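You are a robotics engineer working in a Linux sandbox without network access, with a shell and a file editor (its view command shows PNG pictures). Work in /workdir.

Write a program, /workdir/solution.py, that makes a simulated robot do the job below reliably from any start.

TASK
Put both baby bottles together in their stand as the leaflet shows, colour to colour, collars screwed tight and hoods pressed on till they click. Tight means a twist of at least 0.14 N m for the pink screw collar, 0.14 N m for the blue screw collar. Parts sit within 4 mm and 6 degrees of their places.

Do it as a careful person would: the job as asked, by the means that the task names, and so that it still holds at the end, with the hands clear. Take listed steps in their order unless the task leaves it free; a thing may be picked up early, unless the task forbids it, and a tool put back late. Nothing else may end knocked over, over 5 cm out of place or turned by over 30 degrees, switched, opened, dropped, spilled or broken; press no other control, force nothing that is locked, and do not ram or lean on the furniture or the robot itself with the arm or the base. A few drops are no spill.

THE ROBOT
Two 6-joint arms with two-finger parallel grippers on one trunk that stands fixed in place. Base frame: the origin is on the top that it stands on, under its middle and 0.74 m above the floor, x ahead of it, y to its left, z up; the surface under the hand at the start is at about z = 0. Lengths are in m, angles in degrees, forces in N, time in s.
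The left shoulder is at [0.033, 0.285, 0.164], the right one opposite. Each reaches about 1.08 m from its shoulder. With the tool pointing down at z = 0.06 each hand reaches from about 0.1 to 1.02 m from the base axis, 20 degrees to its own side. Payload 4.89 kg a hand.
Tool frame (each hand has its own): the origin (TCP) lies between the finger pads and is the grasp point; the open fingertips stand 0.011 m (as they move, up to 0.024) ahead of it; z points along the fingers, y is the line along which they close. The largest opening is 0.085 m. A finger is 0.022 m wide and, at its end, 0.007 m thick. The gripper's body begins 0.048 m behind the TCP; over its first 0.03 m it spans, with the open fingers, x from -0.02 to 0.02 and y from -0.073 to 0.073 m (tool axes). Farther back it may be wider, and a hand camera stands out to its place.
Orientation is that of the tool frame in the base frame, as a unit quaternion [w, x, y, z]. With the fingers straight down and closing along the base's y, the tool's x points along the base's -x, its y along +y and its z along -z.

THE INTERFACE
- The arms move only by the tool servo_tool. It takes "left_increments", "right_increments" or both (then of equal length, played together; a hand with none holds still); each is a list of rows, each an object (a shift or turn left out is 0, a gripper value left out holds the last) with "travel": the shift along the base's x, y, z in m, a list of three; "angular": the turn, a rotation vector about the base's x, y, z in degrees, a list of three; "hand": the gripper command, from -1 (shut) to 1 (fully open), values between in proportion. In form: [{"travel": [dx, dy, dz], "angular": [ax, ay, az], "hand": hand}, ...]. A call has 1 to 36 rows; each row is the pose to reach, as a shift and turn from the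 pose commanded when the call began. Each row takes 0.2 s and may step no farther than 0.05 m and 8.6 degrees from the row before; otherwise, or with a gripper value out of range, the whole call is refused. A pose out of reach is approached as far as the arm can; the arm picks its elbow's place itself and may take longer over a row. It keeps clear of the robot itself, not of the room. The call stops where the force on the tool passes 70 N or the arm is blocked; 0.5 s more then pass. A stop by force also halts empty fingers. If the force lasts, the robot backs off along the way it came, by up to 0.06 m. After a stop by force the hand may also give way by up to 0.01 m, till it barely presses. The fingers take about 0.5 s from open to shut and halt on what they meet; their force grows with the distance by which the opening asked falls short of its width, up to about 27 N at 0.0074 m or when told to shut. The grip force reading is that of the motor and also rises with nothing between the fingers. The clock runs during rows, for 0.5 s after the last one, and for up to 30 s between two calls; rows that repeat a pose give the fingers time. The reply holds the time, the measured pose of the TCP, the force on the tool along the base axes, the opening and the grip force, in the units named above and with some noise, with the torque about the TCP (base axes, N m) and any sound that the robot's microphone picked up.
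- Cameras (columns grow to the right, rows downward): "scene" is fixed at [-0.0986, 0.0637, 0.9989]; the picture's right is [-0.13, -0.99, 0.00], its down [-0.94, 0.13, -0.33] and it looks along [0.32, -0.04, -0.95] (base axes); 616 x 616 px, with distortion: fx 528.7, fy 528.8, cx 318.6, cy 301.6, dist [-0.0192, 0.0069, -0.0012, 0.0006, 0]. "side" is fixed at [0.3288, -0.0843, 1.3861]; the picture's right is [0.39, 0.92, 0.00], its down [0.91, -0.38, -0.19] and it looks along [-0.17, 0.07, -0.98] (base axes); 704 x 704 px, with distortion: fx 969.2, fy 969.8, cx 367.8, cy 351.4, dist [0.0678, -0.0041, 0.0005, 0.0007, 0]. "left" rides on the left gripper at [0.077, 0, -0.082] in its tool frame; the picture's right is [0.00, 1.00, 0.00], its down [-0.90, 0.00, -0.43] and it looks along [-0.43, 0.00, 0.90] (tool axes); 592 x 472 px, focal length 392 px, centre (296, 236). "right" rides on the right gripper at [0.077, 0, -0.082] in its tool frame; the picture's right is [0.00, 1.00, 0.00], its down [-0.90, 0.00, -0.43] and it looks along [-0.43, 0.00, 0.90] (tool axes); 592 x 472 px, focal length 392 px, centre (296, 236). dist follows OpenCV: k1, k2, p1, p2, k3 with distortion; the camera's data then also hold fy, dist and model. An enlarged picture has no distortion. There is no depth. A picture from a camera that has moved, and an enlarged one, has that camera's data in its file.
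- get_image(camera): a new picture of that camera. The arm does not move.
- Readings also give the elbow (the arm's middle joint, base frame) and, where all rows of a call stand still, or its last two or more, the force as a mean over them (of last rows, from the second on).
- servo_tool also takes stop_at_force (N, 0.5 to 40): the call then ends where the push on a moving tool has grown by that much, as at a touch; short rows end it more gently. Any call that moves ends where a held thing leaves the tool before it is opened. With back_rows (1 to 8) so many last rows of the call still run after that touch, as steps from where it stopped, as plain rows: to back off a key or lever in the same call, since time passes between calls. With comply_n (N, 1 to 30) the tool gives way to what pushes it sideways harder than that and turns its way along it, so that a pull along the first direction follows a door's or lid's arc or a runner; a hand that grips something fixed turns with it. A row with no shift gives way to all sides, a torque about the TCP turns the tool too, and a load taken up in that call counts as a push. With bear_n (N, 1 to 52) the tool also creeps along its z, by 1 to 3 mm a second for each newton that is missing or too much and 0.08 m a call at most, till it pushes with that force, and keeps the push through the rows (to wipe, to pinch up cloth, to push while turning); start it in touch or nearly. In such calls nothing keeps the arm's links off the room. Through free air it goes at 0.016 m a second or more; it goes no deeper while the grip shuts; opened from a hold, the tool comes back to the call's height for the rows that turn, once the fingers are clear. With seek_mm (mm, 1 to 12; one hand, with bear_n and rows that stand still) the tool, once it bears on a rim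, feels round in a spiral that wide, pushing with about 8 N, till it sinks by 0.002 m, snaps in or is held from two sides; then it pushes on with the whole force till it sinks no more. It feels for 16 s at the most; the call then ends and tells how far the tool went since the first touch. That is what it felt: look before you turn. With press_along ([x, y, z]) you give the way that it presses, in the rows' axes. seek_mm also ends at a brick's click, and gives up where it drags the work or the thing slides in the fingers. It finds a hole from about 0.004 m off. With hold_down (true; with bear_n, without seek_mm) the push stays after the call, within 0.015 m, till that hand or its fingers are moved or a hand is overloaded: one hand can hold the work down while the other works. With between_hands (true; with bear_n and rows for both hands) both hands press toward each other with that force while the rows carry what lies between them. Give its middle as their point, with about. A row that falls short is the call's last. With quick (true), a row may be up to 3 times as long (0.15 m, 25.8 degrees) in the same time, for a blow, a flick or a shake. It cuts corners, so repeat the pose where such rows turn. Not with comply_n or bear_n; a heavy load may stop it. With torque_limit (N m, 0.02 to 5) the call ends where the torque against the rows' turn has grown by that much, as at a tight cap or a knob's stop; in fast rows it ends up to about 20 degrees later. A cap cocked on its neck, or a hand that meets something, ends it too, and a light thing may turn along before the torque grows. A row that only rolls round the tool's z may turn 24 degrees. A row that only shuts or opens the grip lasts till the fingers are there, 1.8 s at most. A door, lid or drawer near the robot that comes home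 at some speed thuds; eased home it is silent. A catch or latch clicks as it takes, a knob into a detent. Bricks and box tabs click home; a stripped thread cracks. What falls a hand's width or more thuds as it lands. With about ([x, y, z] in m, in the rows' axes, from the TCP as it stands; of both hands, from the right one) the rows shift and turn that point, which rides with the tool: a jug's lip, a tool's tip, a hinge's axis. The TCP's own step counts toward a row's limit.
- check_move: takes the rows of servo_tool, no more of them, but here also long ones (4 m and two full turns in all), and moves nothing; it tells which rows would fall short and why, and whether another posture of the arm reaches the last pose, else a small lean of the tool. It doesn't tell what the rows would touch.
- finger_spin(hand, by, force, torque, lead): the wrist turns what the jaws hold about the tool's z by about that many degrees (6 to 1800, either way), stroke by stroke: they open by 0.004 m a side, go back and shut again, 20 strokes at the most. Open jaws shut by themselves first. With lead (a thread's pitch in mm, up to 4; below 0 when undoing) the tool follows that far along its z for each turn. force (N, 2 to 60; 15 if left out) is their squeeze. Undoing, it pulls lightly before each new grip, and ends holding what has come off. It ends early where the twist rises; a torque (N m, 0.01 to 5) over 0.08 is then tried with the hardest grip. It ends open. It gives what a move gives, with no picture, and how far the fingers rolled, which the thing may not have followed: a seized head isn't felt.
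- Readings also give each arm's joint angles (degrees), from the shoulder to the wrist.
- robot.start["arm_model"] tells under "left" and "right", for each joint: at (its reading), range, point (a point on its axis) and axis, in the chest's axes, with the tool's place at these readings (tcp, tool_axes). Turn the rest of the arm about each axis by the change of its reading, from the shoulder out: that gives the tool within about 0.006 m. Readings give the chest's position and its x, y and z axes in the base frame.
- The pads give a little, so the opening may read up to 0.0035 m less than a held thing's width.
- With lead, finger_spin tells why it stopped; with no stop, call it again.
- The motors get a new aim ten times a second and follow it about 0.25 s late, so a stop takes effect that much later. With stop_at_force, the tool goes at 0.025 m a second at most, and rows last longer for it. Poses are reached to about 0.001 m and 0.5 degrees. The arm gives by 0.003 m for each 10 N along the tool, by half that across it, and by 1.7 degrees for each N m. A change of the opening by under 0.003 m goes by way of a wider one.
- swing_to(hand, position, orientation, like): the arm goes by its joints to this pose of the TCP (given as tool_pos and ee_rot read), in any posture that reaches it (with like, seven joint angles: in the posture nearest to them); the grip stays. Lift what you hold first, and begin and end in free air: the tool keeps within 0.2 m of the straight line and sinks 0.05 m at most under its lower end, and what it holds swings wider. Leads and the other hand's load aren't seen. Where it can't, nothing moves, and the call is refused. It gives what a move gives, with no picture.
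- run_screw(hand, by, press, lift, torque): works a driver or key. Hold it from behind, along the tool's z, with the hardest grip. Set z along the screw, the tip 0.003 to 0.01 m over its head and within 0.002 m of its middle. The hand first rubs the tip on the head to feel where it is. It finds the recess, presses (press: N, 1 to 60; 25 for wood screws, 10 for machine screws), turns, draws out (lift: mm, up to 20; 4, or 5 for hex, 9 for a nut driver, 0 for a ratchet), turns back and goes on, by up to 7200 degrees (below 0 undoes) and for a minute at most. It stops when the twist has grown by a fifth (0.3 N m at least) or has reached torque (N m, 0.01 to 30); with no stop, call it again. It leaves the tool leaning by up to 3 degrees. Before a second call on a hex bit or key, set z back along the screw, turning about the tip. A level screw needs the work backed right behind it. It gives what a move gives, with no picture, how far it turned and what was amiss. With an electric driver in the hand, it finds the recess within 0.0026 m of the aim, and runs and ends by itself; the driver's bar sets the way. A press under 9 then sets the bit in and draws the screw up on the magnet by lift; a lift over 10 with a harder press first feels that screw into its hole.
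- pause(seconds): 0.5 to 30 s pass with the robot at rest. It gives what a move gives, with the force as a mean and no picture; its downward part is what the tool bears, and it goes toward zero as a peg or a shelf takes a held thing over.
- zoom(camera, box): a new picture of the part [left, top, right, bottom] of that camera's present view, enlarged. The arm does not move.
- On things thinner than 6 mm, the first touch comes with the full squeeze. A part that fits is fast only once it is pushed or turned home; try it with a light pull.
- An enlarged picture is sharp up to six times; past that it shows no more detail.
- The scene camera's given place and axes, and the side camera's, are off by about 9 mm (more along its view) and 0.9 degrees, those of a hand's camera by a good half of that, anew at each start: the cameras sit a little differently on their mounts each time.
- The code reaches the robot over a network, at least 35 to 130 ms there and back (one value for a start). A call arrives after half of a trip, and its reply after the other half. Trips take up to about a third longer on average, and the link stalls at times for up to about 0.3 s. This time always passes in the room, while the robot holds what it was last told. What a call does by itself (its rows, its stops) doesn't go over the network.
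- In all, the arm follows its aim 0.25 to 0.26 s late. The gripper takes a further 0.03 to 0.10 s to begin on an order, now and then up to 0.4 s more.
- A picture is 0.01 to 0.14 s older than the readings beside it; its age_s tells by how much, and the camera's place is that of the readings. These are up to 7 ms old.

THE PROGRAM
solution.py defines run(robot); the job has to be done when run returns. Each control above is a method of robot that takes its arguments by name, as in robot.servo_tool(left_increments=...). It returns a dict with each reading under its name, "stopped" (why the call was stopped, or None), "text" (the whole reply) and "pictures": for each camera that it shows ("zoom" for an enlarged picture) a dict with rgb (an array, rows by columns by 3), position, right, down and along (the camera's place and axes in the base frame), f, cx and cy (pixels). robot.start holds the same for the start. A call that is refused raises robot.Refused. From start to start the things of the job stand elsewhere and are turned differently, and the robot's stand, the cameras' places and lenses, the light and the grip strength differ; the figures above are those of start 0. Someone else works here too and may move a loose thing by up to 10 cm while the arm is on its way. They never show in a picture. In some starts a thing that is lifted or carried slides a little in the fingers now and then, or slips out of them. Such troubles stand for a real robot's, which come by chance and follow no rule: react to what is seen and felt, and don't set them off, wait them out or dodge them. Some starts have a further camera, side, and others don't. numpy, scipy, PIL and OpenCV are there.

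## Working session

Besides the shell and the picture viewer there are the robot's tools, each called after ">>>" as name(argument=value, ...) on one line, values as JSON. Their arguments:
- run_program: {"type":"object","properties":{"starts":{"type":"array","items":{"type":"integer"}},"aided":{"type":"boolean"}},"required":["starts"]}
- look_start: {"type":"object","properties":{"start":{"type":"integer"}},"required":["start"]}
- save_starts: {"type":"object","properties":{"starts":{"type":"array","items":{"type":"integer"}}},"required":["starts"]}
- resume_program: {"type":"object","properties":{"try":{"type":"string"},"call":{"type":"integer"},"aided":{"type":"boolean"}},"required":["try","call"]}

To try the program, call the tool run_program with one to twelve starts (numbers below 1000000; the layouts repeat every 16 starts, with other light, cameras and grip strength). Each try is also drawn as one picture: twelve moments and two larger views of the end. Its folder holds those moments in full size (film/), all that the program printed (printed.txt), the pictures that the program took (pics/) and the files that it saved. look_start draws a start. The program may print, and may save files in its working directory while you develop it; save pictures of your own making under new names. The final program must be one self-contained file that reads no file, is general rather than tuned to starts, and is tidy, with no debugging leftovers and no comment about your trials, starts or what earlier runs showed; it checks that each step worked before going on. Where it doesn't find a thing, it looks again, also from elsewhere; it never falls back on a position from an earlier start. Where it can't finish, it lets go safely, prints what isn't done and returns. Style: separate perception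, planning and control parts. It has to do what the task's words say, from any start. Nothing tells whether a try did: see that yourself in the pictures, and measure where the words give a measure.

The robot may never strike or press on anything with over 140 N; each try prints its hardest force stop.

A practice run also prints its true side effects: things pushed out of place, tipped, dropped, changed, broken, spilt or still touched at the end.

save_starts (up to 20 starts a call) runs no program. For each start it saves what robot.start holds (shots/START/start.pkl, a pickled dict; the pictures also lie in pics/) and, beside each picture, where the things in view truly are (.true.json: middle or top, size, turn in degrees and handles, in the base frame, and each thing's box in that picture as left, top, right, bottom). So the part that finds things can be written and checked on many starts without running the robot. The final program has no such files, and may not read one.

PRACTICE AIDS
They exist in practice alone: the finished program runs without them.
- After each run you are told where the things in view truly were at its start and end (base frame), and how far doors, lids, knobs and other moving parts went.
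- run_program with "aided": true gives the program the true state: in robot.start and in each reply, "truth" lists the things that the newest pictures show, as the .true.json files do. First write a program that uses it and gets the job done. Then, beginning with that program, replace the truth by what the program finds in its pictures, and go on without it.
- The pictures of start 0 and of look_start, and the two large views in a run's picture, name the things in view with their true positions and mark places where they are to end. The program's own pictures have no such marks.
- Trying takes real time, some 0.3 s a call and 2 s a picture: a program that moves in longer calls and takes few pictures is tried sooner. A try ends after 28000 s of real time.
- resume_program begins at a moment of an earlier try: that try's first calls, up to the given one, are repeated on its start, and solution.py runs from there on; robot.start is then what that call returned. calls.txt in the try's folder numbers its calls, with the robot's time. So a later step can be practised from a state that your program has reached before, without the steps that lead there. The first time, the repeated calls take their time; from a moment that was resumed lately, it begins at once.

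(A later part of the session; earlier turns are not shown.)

```bash
cd /workdir && cat src/d_plan.py
```

```text
# ======================================================================================
# Planning: clearance and paths
# ======================================================================================
ROOM_FRONT, ROOM_LEFT = 0.63, 0.67
BODY_MARGIN, ELBOW_MARGIN = 0.016, 0.03  # the robot keeps this far from itself, and farther yet from an upper arm


def segment_distance(points, start, end):
    along = end - start
    t = np.clip(np.sum((points - start) * along, -1) / np.sum(along * along, -1), 0, 1)
    return np.linalg.norm(points - start - t[..., None] * along, axis=-1)


def outside(excess):
    """Signed distance from how far a point lies beyond each pair of faces."""
    return np.linalg.norm(np.maximum(excess, 0), axis=-1) + np.minimum(excess.max(-1), 0)


def capsule(start, end, radius):
    start, end = np.asarray(start, float), np.asarray(end, float)
    return lambda p: segment_distance(p, start, end) - radius


def box(centre, half, rot=np.eye(3)):
    return lambda p: outside(np.abs((p - centre) @ rot) - half)


def cylinder(foot, radius, height, axis=UP):
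    def distance(p):
        along = (p - foot) @ axis
        across = np.linalg.norm(p - foot - along[..., None] * axis, axis=-1)
        return outside(np.stack([across - radius, np.abs(along - height / 2) - height / 2], -1))
    return distance


def leaflet_solid(pose):
    """The leaning leaflet and all behind it; pose is the middle of its lower edge and its yaw."""
    slope = np.array([-LEAFLET_HEIGHT, 0.0, LEAFLET_DEPTH]) / np.hypot(LEAFLET_HEIGHT, LEAFLET_DEPTH)

    def distance(p):
        local = (p - [*pose[:2], 0.0]) @ turn(2, pose[2])
        return np.maximum(local @ slope, outside(np.stack([
            -local[..., 0], np.abs(local[..., 1]) - LEAFLET_WIDTH / 2, local[..., 2] - LEAFLET_HEIGHT], -1))) - 0.003
    return distance


MAST = [cylinder(np.zeros(3), 0.05, 0.09),
        box(np.array([-0.01, 0.0, 0.1]), np.array([0.095, 0.026, 0.011])),
        capsule((0.0, 0.0, 0.11), (-0.16, 0.0, 0.8), 0.02),
        capsule((-0.14, -0.03, 0.86), (-0.14, 0.03, 0.86), 0.07)]
ARM_BASES = [cylinder(SHOULDER * MIRROR[side] * (1, 1, 0), 0.075, SHOULDER[2]) for side in SIDES]

SPHERES_PER_CAPSULE = (4, 9, 4, 10, 4, 4, 6)


class Body:
    """One arm in many postures q, covered by spheres from its shoulder to what it carries."""

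    def __init__(self, side, q, opening=MAX_OPENING, load=None):
        self.side, self.shape = side, np.shape(q)[:-1]
        q = np.reshape(q, (-1, 6))
        self.valid = np.all(np.isfinite(q), -1)
        places = forward(side, q[self.valid])
        self.capsules = arm_capsules(places)
        centres, radii = [], []
        for (start, end, radius), count in zip(self.capsules[1:], SPHERES_PER_CAPSULE):
            t = np.linspace(0, 1, count)[:, None]
            centres.append(start[:, None] * (1 - t) + end[:, None] * t)
            radii += [radius] * count
        hand = gripper_spheres(opening) if load is None else np.vstack([gripper_spheres(opening), load])
        centres.append(places["tcp"][:, None] + hand[:, :3] @ np.swapaxes(places["rot"], 1, 2))
        self.centres = np.concatenate(centres, 1)
        self.radii = np.concatenate([radii, hand[:, 3]])
        self.works_low = np.concatenate([np.zeros(len(radii), bool), hand[:, 2] > -0.02])

    def least(self, distances):
        gaps = np.full(len(self.valid), -1.0)
        gaps[self.valid] = (distances - self.radii).min(-1, initial=1.0)
        return gaps.reshape(self.shape)

    def gap_to_room(self, solids):
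        """Least distance to walls, table, mast, the arm's own base and the given solids."""
        p = self.centres
        gap = np.minimum(ROOM_FRONT - p[..., 0], ROOM_LEFT - p[..., 1])
        gap = np.minimum(gap, np.where(self.works_low & (p[..., 2] > self.radii + 0.0005), 1.0, p[..., 2]))
        for solid in solids + MAST:
            gap = np.minimum(gap, solid(p))
        wrist = sum(SPHERES_PER_CAPSULE[:5])
        for start, end, radius in self.capsules[:3]:
            own = segment_distance(p[:, wrist:], start[:, None], end[:, None]) - radius
            gap[:, wrist:] = np.minimum(gap[:, wrist:], own - BODY_MARGIN)
        return self.least(gap)

    def gap_to_arm(self, other_q):
        gaps = np.array([solid(self.centres) for solid in arm_solids(other(self.side), other_q)])
        gaps[2:4] -= ELBOW_MARGIN
        gaps[4:, :, SPHERES_PER_CAPSULE[0]:sum(SPHERES_PER_CAPSULE[:3])] -= ELBOW_MARGIN
        return self.least(gaps.min(0) - BODY_MARGIN)


@dataclass
class Space:
    """What one arm has to keep clear of, and the shape of its hand meanwhile."""
    side: str
    solids: list
    other_q: np.ndarray
    opening: float = MAX_OPENING
    load: np.ndarray = None

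    def clearance(self, q):
        body = Body(self.side, q, self.opening, self.load)
        return np.minimum(body.gap_to_room(self.solids), body.gap_to_arm(self.other_q))


def arm_solids(side, q):
    places = forward(side, q)

    def on_tool(start, end, radius):
        return capsule(places["tcp"] + places["rot"] @ start, places["tcp"] + places["rot"] @ end, radius)

    return [capsule(*c) for c in arm_capsules(places)] + [
        on_tool((0, -0.055, -0.06), (0, 0.055, -0.06), 0.028), on_tool((-0.035, 0, -0.1), (0.089, 0, -0.1), 0.026),
        on_tool((0, -0.048, -0.04), (0, -0.044, 0.005), 0.016), on_tool((0, 0.048, -0.04), (0, 0.044, 0.005), 0.016)]


JOINT_LEVER = np.array([0.7, 0.7, 0.6, 0.3, 0.25, 0.1])


def joint_line(a, b, step=0.02):
    """Postures from a to b so close that nothing on the arm moves much over step between two."""
    count = int(np.ceil(np.linalg.norm((b - a) * JOINT_LEVER) / step)) + 1
    return np.linspace(a, b, max(count, 2))


def find_path(space, start, goal, margin=0.02, tries=400):
    """Waypoints in joint space from start to goal, or None."""
    ends = np.array([start, goal])
    end_gaps = space.clearance(ends)
    if end_gaps[1] < -0.002:
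        return None

    def free(a, b):
        line = joint_line(a, b)
        from_ends = np.linalg.norm((line[:, None] - ends) * JOINT_LEVER, axis=-1)
        needed = np.minimum(margin, (end_gaps - 0.002 + 0.15 * from_ends).min(-1))
        return bool(np.all(space.clearance(line) >= needed))

    if free(start, goal):
        return [start, goal]
    rng = np.random.default_rng(0)
    trees = [[[start]], [[goal]]]
    for attempt in range(tries):
        spread = np.array([0.5, 0.4, 0.4, 0.0, 0.1, 0.8]) * min(1.5, 0.3 + attempt / 60)
        via = start + rng.uniform() * (goal - start)
        noise = rng.normal(size=6) * spread
        noise[3] = noise[1] + noise[2] + 0.1 * rng.normal()
        via = np.clip(via + noise, JOINT_LOW, JOINT_HIGH)
        if space.clearance(via) < margin:
            continue
        links = []
        for tree in trees:
            nearest = sorted(tree, key=lambda path: np.linalg.norm((path[-1] - via) * JOINT_LEVER))
            links.append(next((path for path in [tree[0]] + nearest[:2] if free(path[-1], via)), None))
            if links[-1]:
                tree.append(links[-1] + [via])
        if all(links):
            return shorten(links[0] + [via] + links[1][::-1], free)
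    return None


def shorten(path, free):
    short = [path[0]]
    i = 0
    while i < len(path) - 1:
        i = next(j for j in range(len(path) - 1, i, -1) if j == i + 1 or free(path[i], path[j]))
        short.append(path[i])
    return short


# ======================================================================================
# Planning: grasps
# ======================================================================================
YAWS = np.radians(np.arange(-180, 180, 10))
HOVER, LEAST_BITE, MOST_LEAN_TO_FIT = 0.07, 0.004, np.radians(47)
STANDING_ROOM = np.mgrid[0.1:0.42:0.02, -0.42:0.43:0.02, 0:1].reshape(3, -1).T
LEAST_GAP, GOOD_GAP, HAND_LEEWAY = 0.003, 0.016, 0.008
SCREW_HEIGHT, SCREW_OPENING, HOLD_OPENING, HOLD_APPROACH = 0.144, 0.07, 0.08, 0.055
# Lean of the hand that holds a bottle from the side, and the height at which it takes hold.
HOLDS = ((-45, 0.056), (-50, 0.056), (-55, 0.058), (-60, 0.06), (-68, 0.07),
         (55, 0.056), (60, 0.056), (66, 0.058), (72, 0.062), (80, 0.075), (88, 0.088), (95, 0.088))
PARKS = [np.radians([pan, lift, elbow, lift + elbow, 90, pan])
         for pan, lift, elbow in ((-20, -15, 105), (10, -15, 90), (-55, -22, 62), (75, -25, 75))]


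def upright_to(axis):
    """The least rotation that takes the vertical to this axis."""
    return Rotation.align_vectors([axis], [UP])[0].as_matrix()


@dataclass
class Grip:
    """Foot and axis of a held part, in the tool frame."""
    foot: np.ndarray
    axis: np.ndarray

    @classmethod
    def planned(cls, shape, lean, floor, bite):
        axis = tool_rotation(0.0, lean).T @ UP
        touch = floor + bite * max(np.cos(lean), 0) + 0.011 * abs(np.sin(lean))
        return cls((finger_reach(shape.width) - bite) * UP - touch * axis, axis)

    def tool_poses(self, part):
        """The poses, all round a part's axis, in which the tool has this grip on it."""
        yaws = YAWS + np.arctan2(part.axis[1], part.axis[0])
        rot = upright_to(part.axis) @ turn(2, yaws) @ upright_to(TOOL_DOWN @ self.axis).T @ TOOL_DOWN
        return part.foot - rot @ self.foot, rot

    def tool_pose(self, part, rot):
        """The one of those poses that is nearest to a given orientation."""
        rot = Rotation.align_vectors([part.axis], [rot @ self.axis])[0].as_matrix() @ rot
        return part.foot - rot @ self.foot, rot

    def clears_palm(self, part):
        palm = gripper_spheres(part.shape.width)[:5]
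        return all(np.all(solid(palm[:, :3]) > palm[:, 3]) for solid in replace(part, foot=self.foot, axis=self.axis).solids())

    def slanted(self, shape):
        """A grip that stands the part on its rim, as far aslant as it may be, so that the tool leans less."""
        pivot = np.cross(self.axis, -UP)
        slant = min(np.radians(shape.slant), np.arccos(np.clip(-self.axis[2], -1, 1)))
        axis = Rotation.from_rotvec(slant * pivot / (np.linalg.norm(pivot) + 1e-9)).apply(self.axis)
        return Grip(self.foot - shape.radius * np.sin(slant) * axis, axis)

    def place(self, part, position, rot):
        """Note where the part is while the tool has this pose."""
        part.foot, part.axis = position + rot @ self.foot, rot @ self.axis

    def spheres(self, shape):
        rows = []
        for radius, bottom, top in shape.bulk:
            inset = min(0.6 * radius, (top - bottom) / 2)
            for height in np.linspace(bottom + inset, top - inset, 1 + round((top - bottom) / 0.025)):
                rows.append([*(self.foot + height * self.axis), 1.15 * radius])
        return np.array(rows)


@dataclass
class Move:
    """A straight stroke of one hand to a part, where the other arm waits meanwhile and where the part is to go."""
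    side: str
    grip: Grip
    rot: np.ndarray
    way_out: np.ndarray
    park: np.ndarray
    merit: float
    goal: Part


def open_width(shape):
    return min(MAX_OPENING, shape.width + shape.play)


def near_height(shape):
    """How far back from its grasp the hand has its fingertips just over a part."""
    return shape.height - shape.floor + 0.008


def hover_height(shape):
    return max(HOVER, near_height(shape) + 0.025, shape.rests and RACK_TOP - shape.rests + 0.025)


@dataclass
class Screwing:
    """The hand on this side holds the bottle; the other turns from yaw `start` down to `end`."""
    side: str
    position: np.ndarray
    rot: np.ndarray
    start: float
    end: float
    merit: float


def best_of(plans):
    return max(plans, key=lambda plan: plan.merit, default=None)


class Planner:
    """Chooses hands and grips; tool orientations that have just failed are shunned."""

    def __init__(self, world, arms):
        self.world, self.arms = world, arms
        self.chosen, self.shunned = [], []

    def choose(self, plans):
        plan = best_of(plans)
        self.chosen = [(plan.side, plan.rot)] if plan else []
        return plan

    def shun_last(self):
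        self.chosen, self.shunned = [], self.shunned + self.chosen

    def forget(self):
        self.chosen, self.shunned = [], []

    def dislike(self, side, rot):
        return sum(0.01 * (np.sum(rot * failed, (-2, -1)) > 1 + 2 * np.cos(0.5))
                   for failed_side, failed in self.shunned if failed_side == side)

    def parks(self, side):
        """Postures in which an arm can wait, beginning with its present one."""
        clear = Body(side, np.array(PARKS)).gap_to_room(self.world.solids()) > 0.01
        return [self.arms[side].joints] + list(np.array(PARKS)[clear])

    def strokes(self, side, grip, part, ways, length, solids):
        """Moves that reach a part along one of the ways, the clearest for each way and park."""
        position, rot = grip.tool_poses(part)
        lean = np.arccos(np.clip(-rot[:, 2, 2], -1, 1))
        moves = []
        for way in ways:
            way_out = np.broadcast_to(UP if way == "up" else -rot[:, :, 2], position.shape)
            q = inverse(side, position + np.linspace(0, length, 4)[:, None, None] * way_out, rot)
            body = Body(side, q, open_width(part.shape))
            room = body.gap_to_room(solids).min(0)
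            if room.max() < LEAST_GAP:
                continue
            cost = self.dislike(side, rot) + 0.012 * lean ** 2 + 0.003 * lean + 0.0005 * np.abs(np.nan_to_num(q[0, :, 5]))
            for rank, park in enumerate(self.parks(other(side))):
                gap = np.minimum(room, body.gap_to_arm(park).min(0))
                merit = np.minimum(gap, GOOD_GAP) + 0.1 * np.minimum(gap, 0.04) - cost - 0.0005 * (rank + 2 * bool(rank))
                i = np.argmax(np.where(gap < LEAST_GAP, -np.inf, merit))
                if gap[i] >= LEAST_GAP:
                    moves.append(Move(side, grip, rot[i], way_out[i], park, merit[i], part))
        return moves

    def lowerings(self, side, part, grip, goal):
        """Moves that lower a held part till it is at its goal: on a bottle, or standing or lying on the table."""
        if goal.well and -grip.axis[2] < np.cos(MOST_LEAN_TO_FIT):
            return []
        grip = grip if goal.fallen else grip.slanted(part.shape)
        solids = self.world.solids([part, *(self.world.stack(goal.well) if goal.well else ())])
        length = max(hover_height(part.shape), part.shape.engage + 0.035)
        return self.strokes(side, grip, replace(goal, fallen=part.fallen), ["up"], length, solids)

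    def placing(self, side, part, grip, goal):
        return self.choose(self.lowerings(side, part, grip, goal))

    def grasps(self, part):
        """The best move for each hand and grip that can take a part."""
        shape, solids = part.shape, self.world.solids([part])
        ways = ["up"] if part.in_rack else ["up", "back"]
        leans = np.radians(np.arange(-shape.lean, shape.lean + 1, 10))
        bites = [shape.bite] + part.fallen * [LEAST_BITE]
        for side, lean, floor, bite in itertools.product(SIDES, leans, (shape.floor, *shape.lower), bites):
            grip = Grip.planned(shape, lean, floor, bite)
            move = grip.clears_palm(part) and best_of(self.strokes(side, grip, part, ways, hover_height(shape), solids))
            if move:
                across = -part.foot[1] * MIRROR[side][1]
                cost = (across > 0) * (0.003 + 0.15 * across ** 2) + 0.1 * (shape.floor - floor) + shape.bite - bite
                yield replace(move, merit=move.merit - cost)

    def taking(self, part, goals):
        """The best way to take a part to the first of the goals that one grip can bring it to."""
        takes = sorted(self.grasps(part), key=lambda move: -move.merit)
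        moves = []
        for goal in goals if takes else ():
            for take in takes:
                if moves and best_of(moves).merit >= take.merit:
                    break
                moves += [replace(take, merit=min(take.merit, put.merit), goal=goal)
                          for put in self.lowerings(take.side, part, take.grip, goal)]
            if moves:
                break
        return self.choose(moves)

    def spots(self, part):
        """A few places on the table that have room for a part, the near ones first."""
        room = np.min([solid(STANDING_ROOM + 0.02 * UP) for solid in self.world.solids([part]) + MAST + ARM_BASES], 0)
        merit = np.minimum(room, 0.11) - 0.1 * np.linalg.norm(STANDING_ROOM - part.middle, axis=1)
        spots = []
        for i in np.argsort(-merit):
            if room[i] > 0.05 and all(np.linalg.norm(STANDING_ROOM[i] - spot) > 0.12 for spot in spots):
                spots.append(STANDING_ROOM[i])
        return spots[:4]

    def upright_rests(self, part):
        return [] if part.kind == "vent" else [Part(part.kind, part.colour, spot) for spot in self.spots(part)]

    def goals(self, part, seat, lying_too=True):
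        """Where a part could go next, best first: on its seat, upright on the table, or lying so that it can be stood up."""
        if part.kind == "vent" or not part.fallen:
            yield seat
        yield from self.upright_rests(part)
        if part.fallen and lying_too:
            for spot, heading in itertools.product(self.spots(part), range(0, 360, 60)):
                goal = lying(part.kind, part.colour, spot, heading, TILTS[part.kind][0])
                then = Planner(replace(self.world, parts=[goal if p is part else p for p in self.world.parts]), self.arms)
                if then.has_room(goal) and then.taking(goal, then.goals(goal, seat, False)):
                    yield goal

    def has_room(self, part):
        points = part.foot + np.linspace(0, part.shape.height, 6)[:, None] * part.axis
        return min(solid(points).min() for solid in self.world.solids([part]) + MAST + ARM_BASES) > part.shape.radius + 0.02

    def pressing(self, hood):
        """The best way to bring the shut fingertips down on a hood."""
        grip, solids = Grip((hood.shape.height + finger_reach(0.0)) * UP, -UP), self.world.solids(self.world.stack(hood.well))
        return self.choose([move for side in SIDES for move in self.strokes(side, grip, hood, ["up"], HOVER, solids)])

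    def screwing(self, colour):
        """The best way to hold a bottle while the other hand turns its collar."""
        well, solids = self.world.wells[colour], self.world.solids(self.world.stack(colour))
        outward = well - np.mean(list(self.world.wells.values()), 0)
        plans = []
        for holder in SIDES:
            heights = SCREW_HEIGHT + np.array([0.0, HOVER])[:, None, None]
            q_turning = inverse(other(holder), well + heights * UP, tool_rotation(YAWS))
            turning = Body(other(holder), q_turning, SCREW_OPENING)
            turning_room = turning.gap_to_room(solids)
            for lean, height in HOLDS:
                rot = tool_rotation(np.radians(np.arange(-180, 180, 5)), np.radians(lean))
                position = well + height * UP - 0.003 * rot[:, :, 2]
                q = inverse(holder, position - np.linspace(0, HOLD_APPROACH, 3)[:, None, None] * rot[:, :, 2], rot)
                room = Body(holder, q, HOLD_OPENING).gap_to_room(solids).min(0)
                cost = self.dislike(holder, rot) + np.full(len(rot), 0.004 * (outward[1] * MIRROR[holder][1] < 0))
                for i in np.nonzero(room > LEAST_GAP)[0]:
                    gaps = np.minimum(turning_room, turning.gap_to_arm(q[0, i]) + HAND_LEEWAY)
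                    gaps[1] = np.minimum(gaps[1], turning.gap_to_arm(q[-1, i])[1]) - HAND_LEEWAY / 2
                    for steps in (15, 12, 9, 6):
                        window = (np.arange(len(YAWS))[:, None] + np.arange(steps + 1)) % len(YAWS)
                        smooth = np.all(np.abs(np.diff(q_turning[0, window, 5])) < 1, axis=1)
                        gap = np.where(smooth, np.minimum(gaps[0, window].min(1), gaps[1, window[:, -1]]), -1)
                        j = np.argmax(np.minimum(gap, 0.03) + 0.1 * gaps[0, window].mean(1))
                        if gap[j] > LEAST_GAP:
                            merit = min(gap[j], room[i], GOOD_GAP) + 0.1 * min(room[i], 0.03) + 0.0003 * steps - cost[i]
                            plans.append(Screwing(holder, position[i], rot[i], YAWS[j] + np.radians(10 * steps), YAWS[j], merit))
        return self.choose(plans)
```

```bash
cd /workdir && cat src/e_ctl.py src/f_job.py
```

```text
# ======================================================================================
# Control: one arm
# ======================================================================================
class Trouble(Exception):
    """A step did not work."""


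class NoWay(Trouble):
    """No clear path was found; nothing has been touched."""


class Moved(Trouble):
    """A thing is not where it was last seen."""


def hand_command(opening):
    return float(np.clip(2 * opening / MAX_OPENING - 1, -1, 1))


class Arm:
    """Moves one hand. Rows count from the commanded pose, so that pose is tracked as `aim`."""

    def __init__(self, robot, side, readings):
        self.robot, self.side, self.readings = robot, side, readings
        self.aim, self.aim_rot = self.position, self.rot
        self.in_the_clear = self.aim, self.aim_rot
        self.sounds = ""

    def read(self, name):
        return np.array(self.readings[f"{self.side}_{name}"], float)

    @property
    def position(self):
        return self.read("tool_pos")

    @property
    def rot(self):
        return Rotation.from_quat(np.roll(self.read("ee_rot"), -1)).as_matrix()

    @property
    def joints(self):
        return np.radians(np.delete(self.read("joint angles"), 2))

    @property
    def width(self):
        return float(self.read("gripper_width"))

    def row(self, position, rot):
        return {"travel": (position - self.aim).tolist(),
                "angular": np.degrees(rotation_vector(rot @ self.aim_rot.T)).tolist()}

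    def play(self, rows, **options):
        """Send rows and bring the aim up to date."""
        try:
            reply = self.robot.servo_tool(**{f"{self.side}_increments": rows}, **options)
        except self.robot.Refused as refusal:
            raise Trouble(f"the {self.side} arm refused a move: {refusal}") from refusal
        self.readings.update(reply)
        self.sounds += str(reply.get("heard") or "")
        travel, angular = (np.array(rows[-1].get(key, (0, 0, 0)), float) for key in ("travel", "angular"))
        aim = self.aim + travel
        aim_rot = Rotation.from_rotvec(angular, degrees=True).as_matrix() @ self.aim_rot
        if "on the row's line" in (reply["stopped"] or "") and np.linalg.norm(travel) > 0.002:
            aim = self.aim + travel * (self.position - self.aim) @ travel / (travel @ travel)
        if np.linalg.norm(aim - self.position) > 0.004 or "the measured one" in (reply["stopped"] or ""):
            aim = self.position
        elif np.linalg.norm(travel) > 0.01 and not reply["stopped"]:
            aim += 0.25 * (self.position - aim)
        if reply["stopped"] or np.linalg.norm(rotation_vector(aim_rot @ self.rot.T)) > 0.003:
            aim_rot = self.rot
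        self.aim, self.aim_rot = aim, aim_rot
        return reply

    def follow(self, path):
        """Follow waypoints in joint space; True if the hand got to the last one."""
        fine = np.vstack([joint_line(a, b, 0.002) for a, b in zip(path, path[1:])])
        places = forward(self.side, fine)
        shift = np.linalg.norm(np.diff(places["tcp"], axis=0), axis=1)
        swing = Rotation.from_matrix(places["rot"][1:] @ np.swapaxes(places["rot"][:-1], 1, 2)).magnitude()
        sweep = np.abs(np.diff(fine[:, :3], axis=0)).max(1)
        progress = np.cumsum([0, *np.maximum.reduce([shift / 0.035, swing / 0.12, sweep / 0.13])])
        marks = np.linspace(0, progress[-1], int(progress[-1]) + 2)[1:]
        chosen = np.minimum(np.searchsorted(progress, marks), len(fine) - 1)
        for leg in np.array_split(chosen, int(np.ceil(len(chosen) / 24))):
            rows = [self.row(places["tcp"][i], places["rot"][i]) for i in leg]
            stopped = self.play(rows + rows[-1:])["stopped"]
            self.in_the_clear = self.aim, self.aim_rot
            if stopped or np.linalg.norm(self.position - places["tcp"][leg[-1]]) > 0.006:
                return False
        return True

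    def line(self, position, rot=None, step=0.02, **options):
        """Go straight to a pose, with a correction if the hand ends beside it; True if it got there."""
        rot = self.aim_rot if rot is None else rot
        for leeway in (0.002, 0.003):
            travel, angular = (np.array(value) for value in self.row(position, rot).values())
            count = int(min(34, max(np.linalg.norm(travel) / step, np.linalg.norm(angular) / 7.0) + 1))
            rows = [{"travel": (travel * t).tolist(), "angular": (angular * t).tolist()}
                    for t in np.arange(1, count + 1) / count]
            if self.play(rows + rows[-1:], **options)["stopped"]:
                return False
            if np.linalg.norm(self.position - position) < leeway:
                return True
            self.aim = self.position
        return False

    def fingers(self, opening):
        self.play([{"hand": hand_command(opening)}] * 2)

    def back_off(self):
        """Go straight back to where the last way through free air ended."""
        if np.linalg.norm(self.in_the_clear[0] - self.aim) > 0.003:
            self.line(*self.in_the_clear, step=0.012)

    def roll(self, angle, degrees_per_row, travel, **options):
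        """Turn the tool clockwise about the vertical; returns how far it turned and whether the twist stopped it."""
        count = min(36, int(abs(np.degrees(angle)) / degrees_per_row) + 1)
        before = self.rot
        reply = self.play([{"travel": (travel * t).tolist(), "angular": [0.0, 0.0, -np.degrees(angle) * t]}
                           for t in np.arange(1, count + 1) / count], **options)
        return -rotation_vector(self.rot @ before.T)[2], "torque" in (reply["stopped"] or "")


# ======================================================================================
# Control: the job
# ======================================================================================
# Poses (x, y, yaw, lean) from which the left hand looks down on the table, round after round.
LOOKOUTS = (((0.16, 0.08, 60, 0), (0.1, 0.08, 30, 10), (0.16, 0.26, -90, 10)),
            ((0.22, 0.2, 0, 10), (0.28, 0.3, -40, 0), (0.28, 0.12, -130, 0)),
            ((0.2, 0.0, -20, 0), (0.3, 0.2, 80, 0), (0.32, 0.42, -90, 0)),
            ((0.22, 0.44, -90, 20), (0.16, 0.5, 0, 10), (0.1, 0.5, 0, 20), (-0.02, 0.5, 60, 20)))
LOOKOUT_HEIGHT = 0.36
ASIDES = np.array([(0, 0, 0), (0, 0, 0), (1, 0, 0), (-1, 0, 0), (0, 1, 0), (0, -1, 0)]) * 0.0012
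HOME = 0.003
THREAD_PITCH, SNUG, TIGHT, TIGHT_FOOT = 0.004, 0.12, 0.4, 0.119
TRIES = 8


@dataclass
class Load:
    """A part in a hand, and the ways it can rest if it is set down."""
    arm: Arm
    part: Part
    grip: Grip
    rests: list


class Job:
    def __init__(self, robot):
        self.readings = dict(robot.start)
        self.arms = {side: Arm(robot, side, self.readings) for side in SIDES}
        self.world = World()
        self.eyes = Eyes(robot, self.arms, self.world)
        self.planner = Planner(self.world, self.arms)
        self.load = None
        self.offered, self.tight, self.clicked = set(), set(), set()

    # ---- getting about

    def travel(self, side, goal):
        """Bring an arm to a posture by a clear path."""
        arm = self.arms[side]
        load = self.load if self.load and self.load.arm is arm else None
        for margin in (0.025, 0.012, 0.006):
            if np.abs(goal - arm.joints).max() < 0.003:
                return
            space = Space(side, self.world.solids([load.part] if load else []), self.arms[other(side)].joints,
                          arm.width, load and load.grip.spheres(load.part.shape))
            path = find_path(space, arm.joints, goal, margin) if np.all(np.isfinite(goal)) else None
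            if path:
                arrived = arm.follow(path)
                if load:
                    self.check_load()
                if arrived:
                    return
                if self.readings["stopped"]:
                    raise Trouble(f"the {side} arm was stopped on its way: {self.readings['stopped']}")
        raise NoWay(f"no clear path for the {side} arm")

    def go(self, side, position, rot):
        self.travel(side, inverse(side, position, rot))

    def make_room(self, side, park):
        """Have the other arm wait where a move of this one needs it."""
        try:
            self.travel(other(side), park)
        except NoWay:
            self.travel(side, PARKS[0])
            self.travel(other(side), park)

    def park(self):
        self.make_room("left", PARKS[0])
        self.travel("left", PARKS[0])

    # ---- looking round

    def look_from(self, side, poses):
        """Pictures from those of the tool poses that the arm can get to."""
        views = []
        for position, rot in poses:
            try:
                self.go(side, position, rot)
            except NoWay:
                continue
            views.append(self.eyes.look(side))
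        return views

    def look_round(self, side, lookouts):
        m = MIRROR[side]
        self.arms[side].fingers(MAX_OPENING)
        self.make_room(side, PARKS[0])
        return self.look_from(side, [(np.array([x, y, LOOKOUT_HEIGHT]) * m, tool_rotation(np.radians(yaw) * m[1], np.radians(lean)))
                                     for x, y, yaw, lean in lookouts])

    def get_bearings(self, side):
        """Find the stand and calibrate this hand's camera on its rings; returns the pictures from above."""
        for lookouts in (LOOKOUTS[0], *LOOKOUTS):
            views = self.look_round(side, lookouts)
            if views and self.eyes.first_sight(side, views):
                over = np.mean(list(self.world.wells.values()), 0) + (0.02, 0.0, 0.17)
                near = self.look_from(side, [(over, tool_rotation(np.radians(yaw) * MIRROR[side][1])) for yaw in (-100, 80)])
                if self.eyes.calibrate(side, views + near):
                    return views
        raise Trouble(f"the {side} hand's camera does not find the stand")

    def take_stock(self, views=(), least_rounds=1):
        """Look round, from more and more places, till all things are found."""
        if views and self.eyes.take_stock(views, fallen_too=False):
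            return
        for rounds in range(1 + bool(views), len(LOOKOUTS) + 1):
            views = [*views, *(view for side in SIDES for view in self.look_round(side, LOOKOUTS[rounds - 1]))]
            if views and rounds >= min(least_rounds, len(LOOKOUTS)) and self.eyes.take_stock(views, True, self.offered):
                return

    # ---- taking a part

    def approach(self, part, move):
        """Bring the open fingers just over a part and look at it twice; False if it is not quite where it was."""
        arm, shape = self.arms[move.side], part.shape
        self.make_room(move.side, move.park)
        arm.fingers(open_width(shape))
        for height, leeway, get_to in ((hover_height(shape), 0.008, partial(self.go, move.side)), (near_height(shape), 0.003, arm.line)):
            position, rot = move.grip.tool_pose(part, move.rot)
            get_to(position + height * move.way_out, rot)
            before = replace(part)
            if not self.eyes.locate(self.eyes.look(move.side), part):
                raise Moved(f"the {part.name} is no longer where it was")
            if np.linalg.norm(part.middle - before.middle) > leeway or part.axis @ before.axis < 0:
                arm.back_off()
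                return False
        return True

    def take(self, part, seat):
        """Grasp and lift a part; True if this grip can put it on its seat, False if it has to be set down first."""
        for _ in range(3):
            move = self.planner.taking(part, self.planner.goals(part, seat))
            if not move:
                raise Trouble(f"no way to grasp the {part.name}")
            if self.approach(part, move):
                break
        else:
            raise Moved(f"the {part.name} does not keep its place")
        arm, shape = self.arms[move.side], part.shape
        position, rot = move.grip.tool_pose(part, move.rot)
        if not arm.line(position, rot, step=0.004, stop_at_force=5):
            raise Trouble(f"the fingers did not get to the {part.name}")
        self.grasp(arm, shape)
        self.load = Load(arm, part, move.grip, [goal for goal in (move.goal, replace(part)) if not goal.well])
        arm.line(position + 0.008 * UP)
        self.check_load()
        arm.line(position + 0.008 * UP + hover_height(shape) * move.way_out)
        self.check_load()
        arm.in_the_clear = arm.aim, arm.aim_rot
        self.see_load(self.eyes.look(move.side))
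        return bool(move.goal.well)

    def grasp(self, arm, shape):
        arm.fingers(0.0)
        if abs(arm.width - shape.width) > 0.0045:
            raise Trouble(f"the {arm.side} fingers closed to {arm.width:.3f} m instead of {shape.width:.3f} m")

    def check_load(self):
        load = self.load
        load.grip.place(load.part, load.arm.position, load.arm.rot)
        if abs(load.arm.width - load.part.shape.width) > 0.006:
            self.load = None
            self.world.parts.remove(load.part)
            raise Trouble(f"the {load.part.name} slipped out of the fingers")

    def see_load(self, view):
        """Measure how the part sits in the fingers; True if it was seen there."""
        grip = self.eyes.in_hand(view, self.load.part, self.load.grip)
        self.load.grip = grip or self.load.grip
        return grip is not None

    # ---- putting a part on

    def line_up(self, seat):
        """Bring the held part over its seat, by one picture that shows both; returns the tool pose at the seat."""
        arm, part, stack = self.load.arm, self.load.part, self.world.stack(seat.well)
        expected = (stack[-1].foot if len(stack) > 1 else self.world.wells[seat.well])[:2]
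        seat.foot[:2] = expected
        move = self.planner.placing(arm.side, part, self.load.grip, seat)
        if not move:
            raise Trouble(f"no way to put the {part.name} on")
        self.make_room(arm.side, move.park)
        above = (part.shape.engage + 0.035) * UP

        def trust(target):
            return target.weight * (1 - 0.3 * ramp(np.linalg.norm(target.foot[:2] - expected), 0.002, 0.004))

        best, plumb = None, upright_to(-move.rot[:, 2]).T @ move.rot
        for aside, rot in ((0.012, move.rot), (0.04, move.rot), (0.0, move.rot), (0.03, plumb), (0.07, plumb)):
            position = self.load.grip.tool_pose(seat, move.rot)[0] + above - aside * rot[:, 0] * (1, 1, 0)
            for view in self.look_from(arm.side, [(position, rot)]):
                if self.see_load(view):
                    best = max(filter(None, (best, self.eyes.target(view, seat.well))), key=trust)
            if best and trust(best) > 0.7:
                break
        if best is None or best.weight < SURE:
            raise Trouble(f"the {part.name} and its place cannot be made out")
        seat.foot[:2] = best.foot[:2]
        position, rot = self.load.grip.tool_pose(seat, move.rot)
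        self.go(arm.side, position + above, rot)
        return position, rot

    def slide_home(self, position, rot):
        """Lower the held part to its seat, a little to either side if it catches on an edge; True if it got there."""
        arm, part = self.load.arm, self.load.part
        height, arm.sounds = part.shape.engage + 0.008, ""
        for aside in ASIDES:
            arm.line(position + aside + height * UP, rot)
            arm.line(position + aside - 0.005 * UP, rot, step=0.002, stop_at_force=4)
            if part.kind == "collar" and arm.position[2] - position[2] > HOME:
                arm.play([{}] * 10, bear_n=6)
            if part.kind == "hood" and arm.position[2] - position[2] < HOME + 0.001 and not arm.sounds:
                arm.line(arm.aim - 0.01 * UP, step=0.002, stop_at_force=14)
            self.check_load()
            height = arm.position[2] - position[2]
            if "snap" in arm.sounds or height < HOME:
                return True
            before = part.foot
            if part.kind != "hood" and self.see_load(self.eyes.look(arm.side)):
                if part.foot[2] < part.shape.seat + HOME:
                    return True
                if np.linalg.norm((part.foot - before)[:2]) > 0.0015:
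                    break
            height += 0.004
        arm.line(position + (part.shape.engage + 0.035) * UP, rot, step=0.01)
        self.check_load()
        return False

    def let_go(self, goal):
        arm, part = self.load.arm, self.load.part
        arm.fingers(open_width(part.shape))
        self.load = None
        part.foot, part.axis, part.well, part.fallen = goal.foot, goal.axis, goal.well, goal.fallen
        arm.line(arm.aim + hover_height(part.shape) * UP)
        arm.in_the_clear = arm.aim, arm.aim_rot

    def set_down(self):
        """Put the held part down in the first place that the hand can get to, a little high if the fingers stick out."""
        arm, part = self.load.arm, self.load.part
        for high, rest in itertools.product((0.0, 0.01), self.load.rests + self.planner.upright_rests(part)):
            move = self.planner.placing(arm.side, part, self.load.grip, replace(rest, foot=rest.foot + high * UP))
            if not move:
                continue
            position, rot = move.grip.tool_pose(move.goal, move.rot)
            try:
                self.make_room(arm.side, move.park)
                self.go(arm.side, position + hover_height(part.shape) * UP, rot)
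            except NoWay:
                self.planner.shun_last()
                continue
            arm.line(position - 0.004 * UP, rot, step=0.003, stop_at_force=4)
            self.check_load()
            return self.let_go(rest)
        raise NoWay(f"no way to set the {part.name} down")

    def fit(self, kind, colour):
        """Take a part, by way of the open table if need be, put it on its bottle and see that it sits there."""
        loose, seat = self.world.loose(kind, colour), self.world.seat(kind, colour)
        if not loose:
            raise Trouble(f"no {kind} for the {colour} bottle is in sight")
        part = min(loose, key=lambda part: (not part.fallen, np.linalg.norm(part.foot - seat.foot)))
        for _ in range(4):
            if self.take(part, seat):
                break
            self.set_down()
        else:
            raise Trouble(f"no grip brings the {part.name} to its bottle")
        arm = self.load.arm
        self.offered.add((kind, colour))
        if not any(self.slide_home(*self.line_up(seat)) for _ in range(3)):
            raise Trouble(f"the {part.name} does not go home")
        self.let_go(seat)
        if kind == "hood" and "snap" in arm.sounds:
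            self.clicked.add(colour)
        self.see_seated(arm, part)

    def see_seated(self, arm, part):
        if not (self.eyes.locate(self.eyes.look(arm.side), part) and self.world.sits(part)):
            colour, part.well = part.well, None
            self.clicked.discard(colour)
            raise Trouble(f"the {part.name} does not sit on the {colour} bottle")

    def press_on(self, colour):
        """Press a hood down with the shut fingers."""
        hood = self.world.stack(colour)[-1]
        move = self.planner.pressing(hood)
        if not move or not self.approach(hood, move):
            raise Trouble(f"no way to press the {hood.name} on")
        arm = self.arms[move.side]
        position, rot = move.grip.tool_pose(hood, move.rot)
        arm.fingers(0.0)
        arm.line(position + 0.008 * UP, rot)
        arm.line(position - 0.015 * UP, rot, step=0.002, stop_at_force=30)
        arm.back_off()
        arm.fingers(open_width(hood.shape))
        self.clicked.add(colour)
        self.see_seated(arm, hood)

    # ---- screwing

    def tighten(self, colour):
        """Hold a bottle with one hand and screw its collar tight with the other."""
        plan, collar = self.planner.screwing(colour), self.world.stack(colour)[-1]
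        if not plan:
            raise Trouble(f"no way to hold the {colour} bottle")
        holder, turner = self.arms[plan.side], self.arms[other(plan.side)]
        well = self.world.wells[colour]
        self.make_room(holder.side, PARKS[0])
        holder.fingers(HOLD_OPENING)
        self.go(holder.side, plan.position - HOLD_APPROACH * plan.rot[:, 2], plan.rot)
        turner.fingers(open_width(collar.shape))
        self.go(turner.side, well + (SCREW_HEIGHT + HOVER) * UP, tool_rotation(plan.start))
        if not holder.line(plan.position + self.see_collar(turner, collar) - well, step=0.004, stop_at_force=5):
            raise Trouble(f"the fingers did not get to the {colour} bottle")
        self.grasp(holder, SHAPES["bottle"])
        centre = self.see_collar(turner, collar) + SCREW_HEIGHT * UP
        if not turner.line(centre, step=0.004, stop_at_force=5):
            raise Trouble(f"the fingers did not get to the {collar.name}")
        self.screw(turner, centre, plan.start - plan.end)
        turner.fingers(open_width(collar.shape))
        turner.line(centre + HOVER * UP)
        turner.in_the_clear = turner.aim, turner.aim_rot
        collar.foot = np.array([*collar.foot[:2], TIGHT_FOOT + 0.002])
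        self.see_collar(turner, collar)
        if collar.foot[2] > TIGHT_FOOT + 0.004:
            raise Trouble(f"the {collar.name} has jammed before it was down")
        self.tight.add(colour)
        holder.fingers(HOLD_OPENING)
        holder.back_off()

    def see_collar(self, arm, collar):
        """The point of the table under a collar's axis, which has to be over its well."""
        well = self.world.wells[collar.well]
        if not self.eyes.locate(self.eyes.look(arm.side), collar) or np.linalg.norm((collar.foot - well)[:2]) > 0.008:
            raise Moved(f"the {collar.name} is no longer where it was")
        return collar.foot * (1, 1, 0)

    def screw(self, arm, centre, stroke):
        """Turn the collar stroke by stroke till it is snug, then slowly, till a fresh grip gets it no farther."""
        snug = False
        for _ in range(int(7 * np.pi / stroke) + 6):
            self.grasp(arm, SHAPES["collar"])
            angle, pace, limit = (np.radians(35), 1, TIGHT) if snug else (stroke, 5, SNUG)
            turned, stopped = arm.roll(angle, pace, -THREAD_PITCH * angle / (2 * np.pi) * UP, torque_limit=limit)
            if snug and stopped and turned < np.radians(5):
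                return
            snug = stopped
            arm.fingers(SCREW_OPENING)
            arm.roll(-turned, 22, centre - arm.aim)
        raise Trouble("the collar turns without getting tight")

    # ---- the whole job

    def open_steps(self):
        """What the leaflet's first unfinished step still asks for, as pairs of words and action."""
        for kind in ORDER:
            steps = [(f"put the {kind} in its place on the {colour} side", partial(self.fit, kind, colour))
                     for colour in COLOURS if not self.world.has(kind, colour)]
            if kind == "collar" and not steps:
                steps = [(f"screw the {colour} collar tight", partial(self.tighten, colour))
                         for colour in COLOURS if colour not in self.tight]
            if kind == "hood":
                steps += [(f"press the {colour} hood on", partial(self.press_on, colour))
                          for colour in COLOURS if self.world.has(kind, colour) and colour not in self.clicked]
            if steps:
                return steps
        return []

    def free_hands(self):
        """Back both hands out of whatever they were at, and set down what one of them holds."""
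        for arm in sorted(self.arms.values(), key=lambda arm: -arm.position[2]):
            if not (self.load and self.load.arm is arm):
                arm.fingers(min(MAX_OPENING, arm.width + 0.015))
            arm.back_off()
        if self.load:
            self.set_down()

    def recover(self, troubles):
        """Get ready for another try, in another way unless a thing had merely been moved."""
        if len(troubles) > 1 or not isinstance(troubles[-1], Moved):
            self.planner.shun_last()
        self.free_hands()
        if not isinstance(troubles[-1], NoWay):
            self.take_stock(least_rounds=len(troubles))

    def survey(self):
        for arm in self.arms.values():
            arm.line(np.array([*arm.aim[:2], LOOKOUT_HEIGHT + 0.01]), step=0.035)
        self.park()
        self.take_stock([view for side in SIDES for view in self.get_bearings(side)])

    def assemble(self):
        troubles = []
        while steps := self.open_steps():
            try:
                if troubles:
                    self.recover(troubles)
                    steps = self.open_steps()
                steps[len(troubles) // 2 % len(steps)][1]()
                self.planner.forget()
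                troubles = []
            except Trouble as trouble:
                troubles.append(trouble)
                if len(troubles) == TRIES:
                    raise


def run(robot):
    job = Job(robot)
    try:
        job.survey()
        job.assemble()
    except Exception as trouble:  # whatever it is, the hands still have to let go
        print(f"Stopped: {trouble}. Not done: {'; '.join(words for words, _ in job.open_steps())}, and the steps after that.")
    for finish in (job.free_hands, job.park):
        try:
            finish()
        except Trouble as trouble:
            print(f"The hands could not be cleared: {trouble}.")
```

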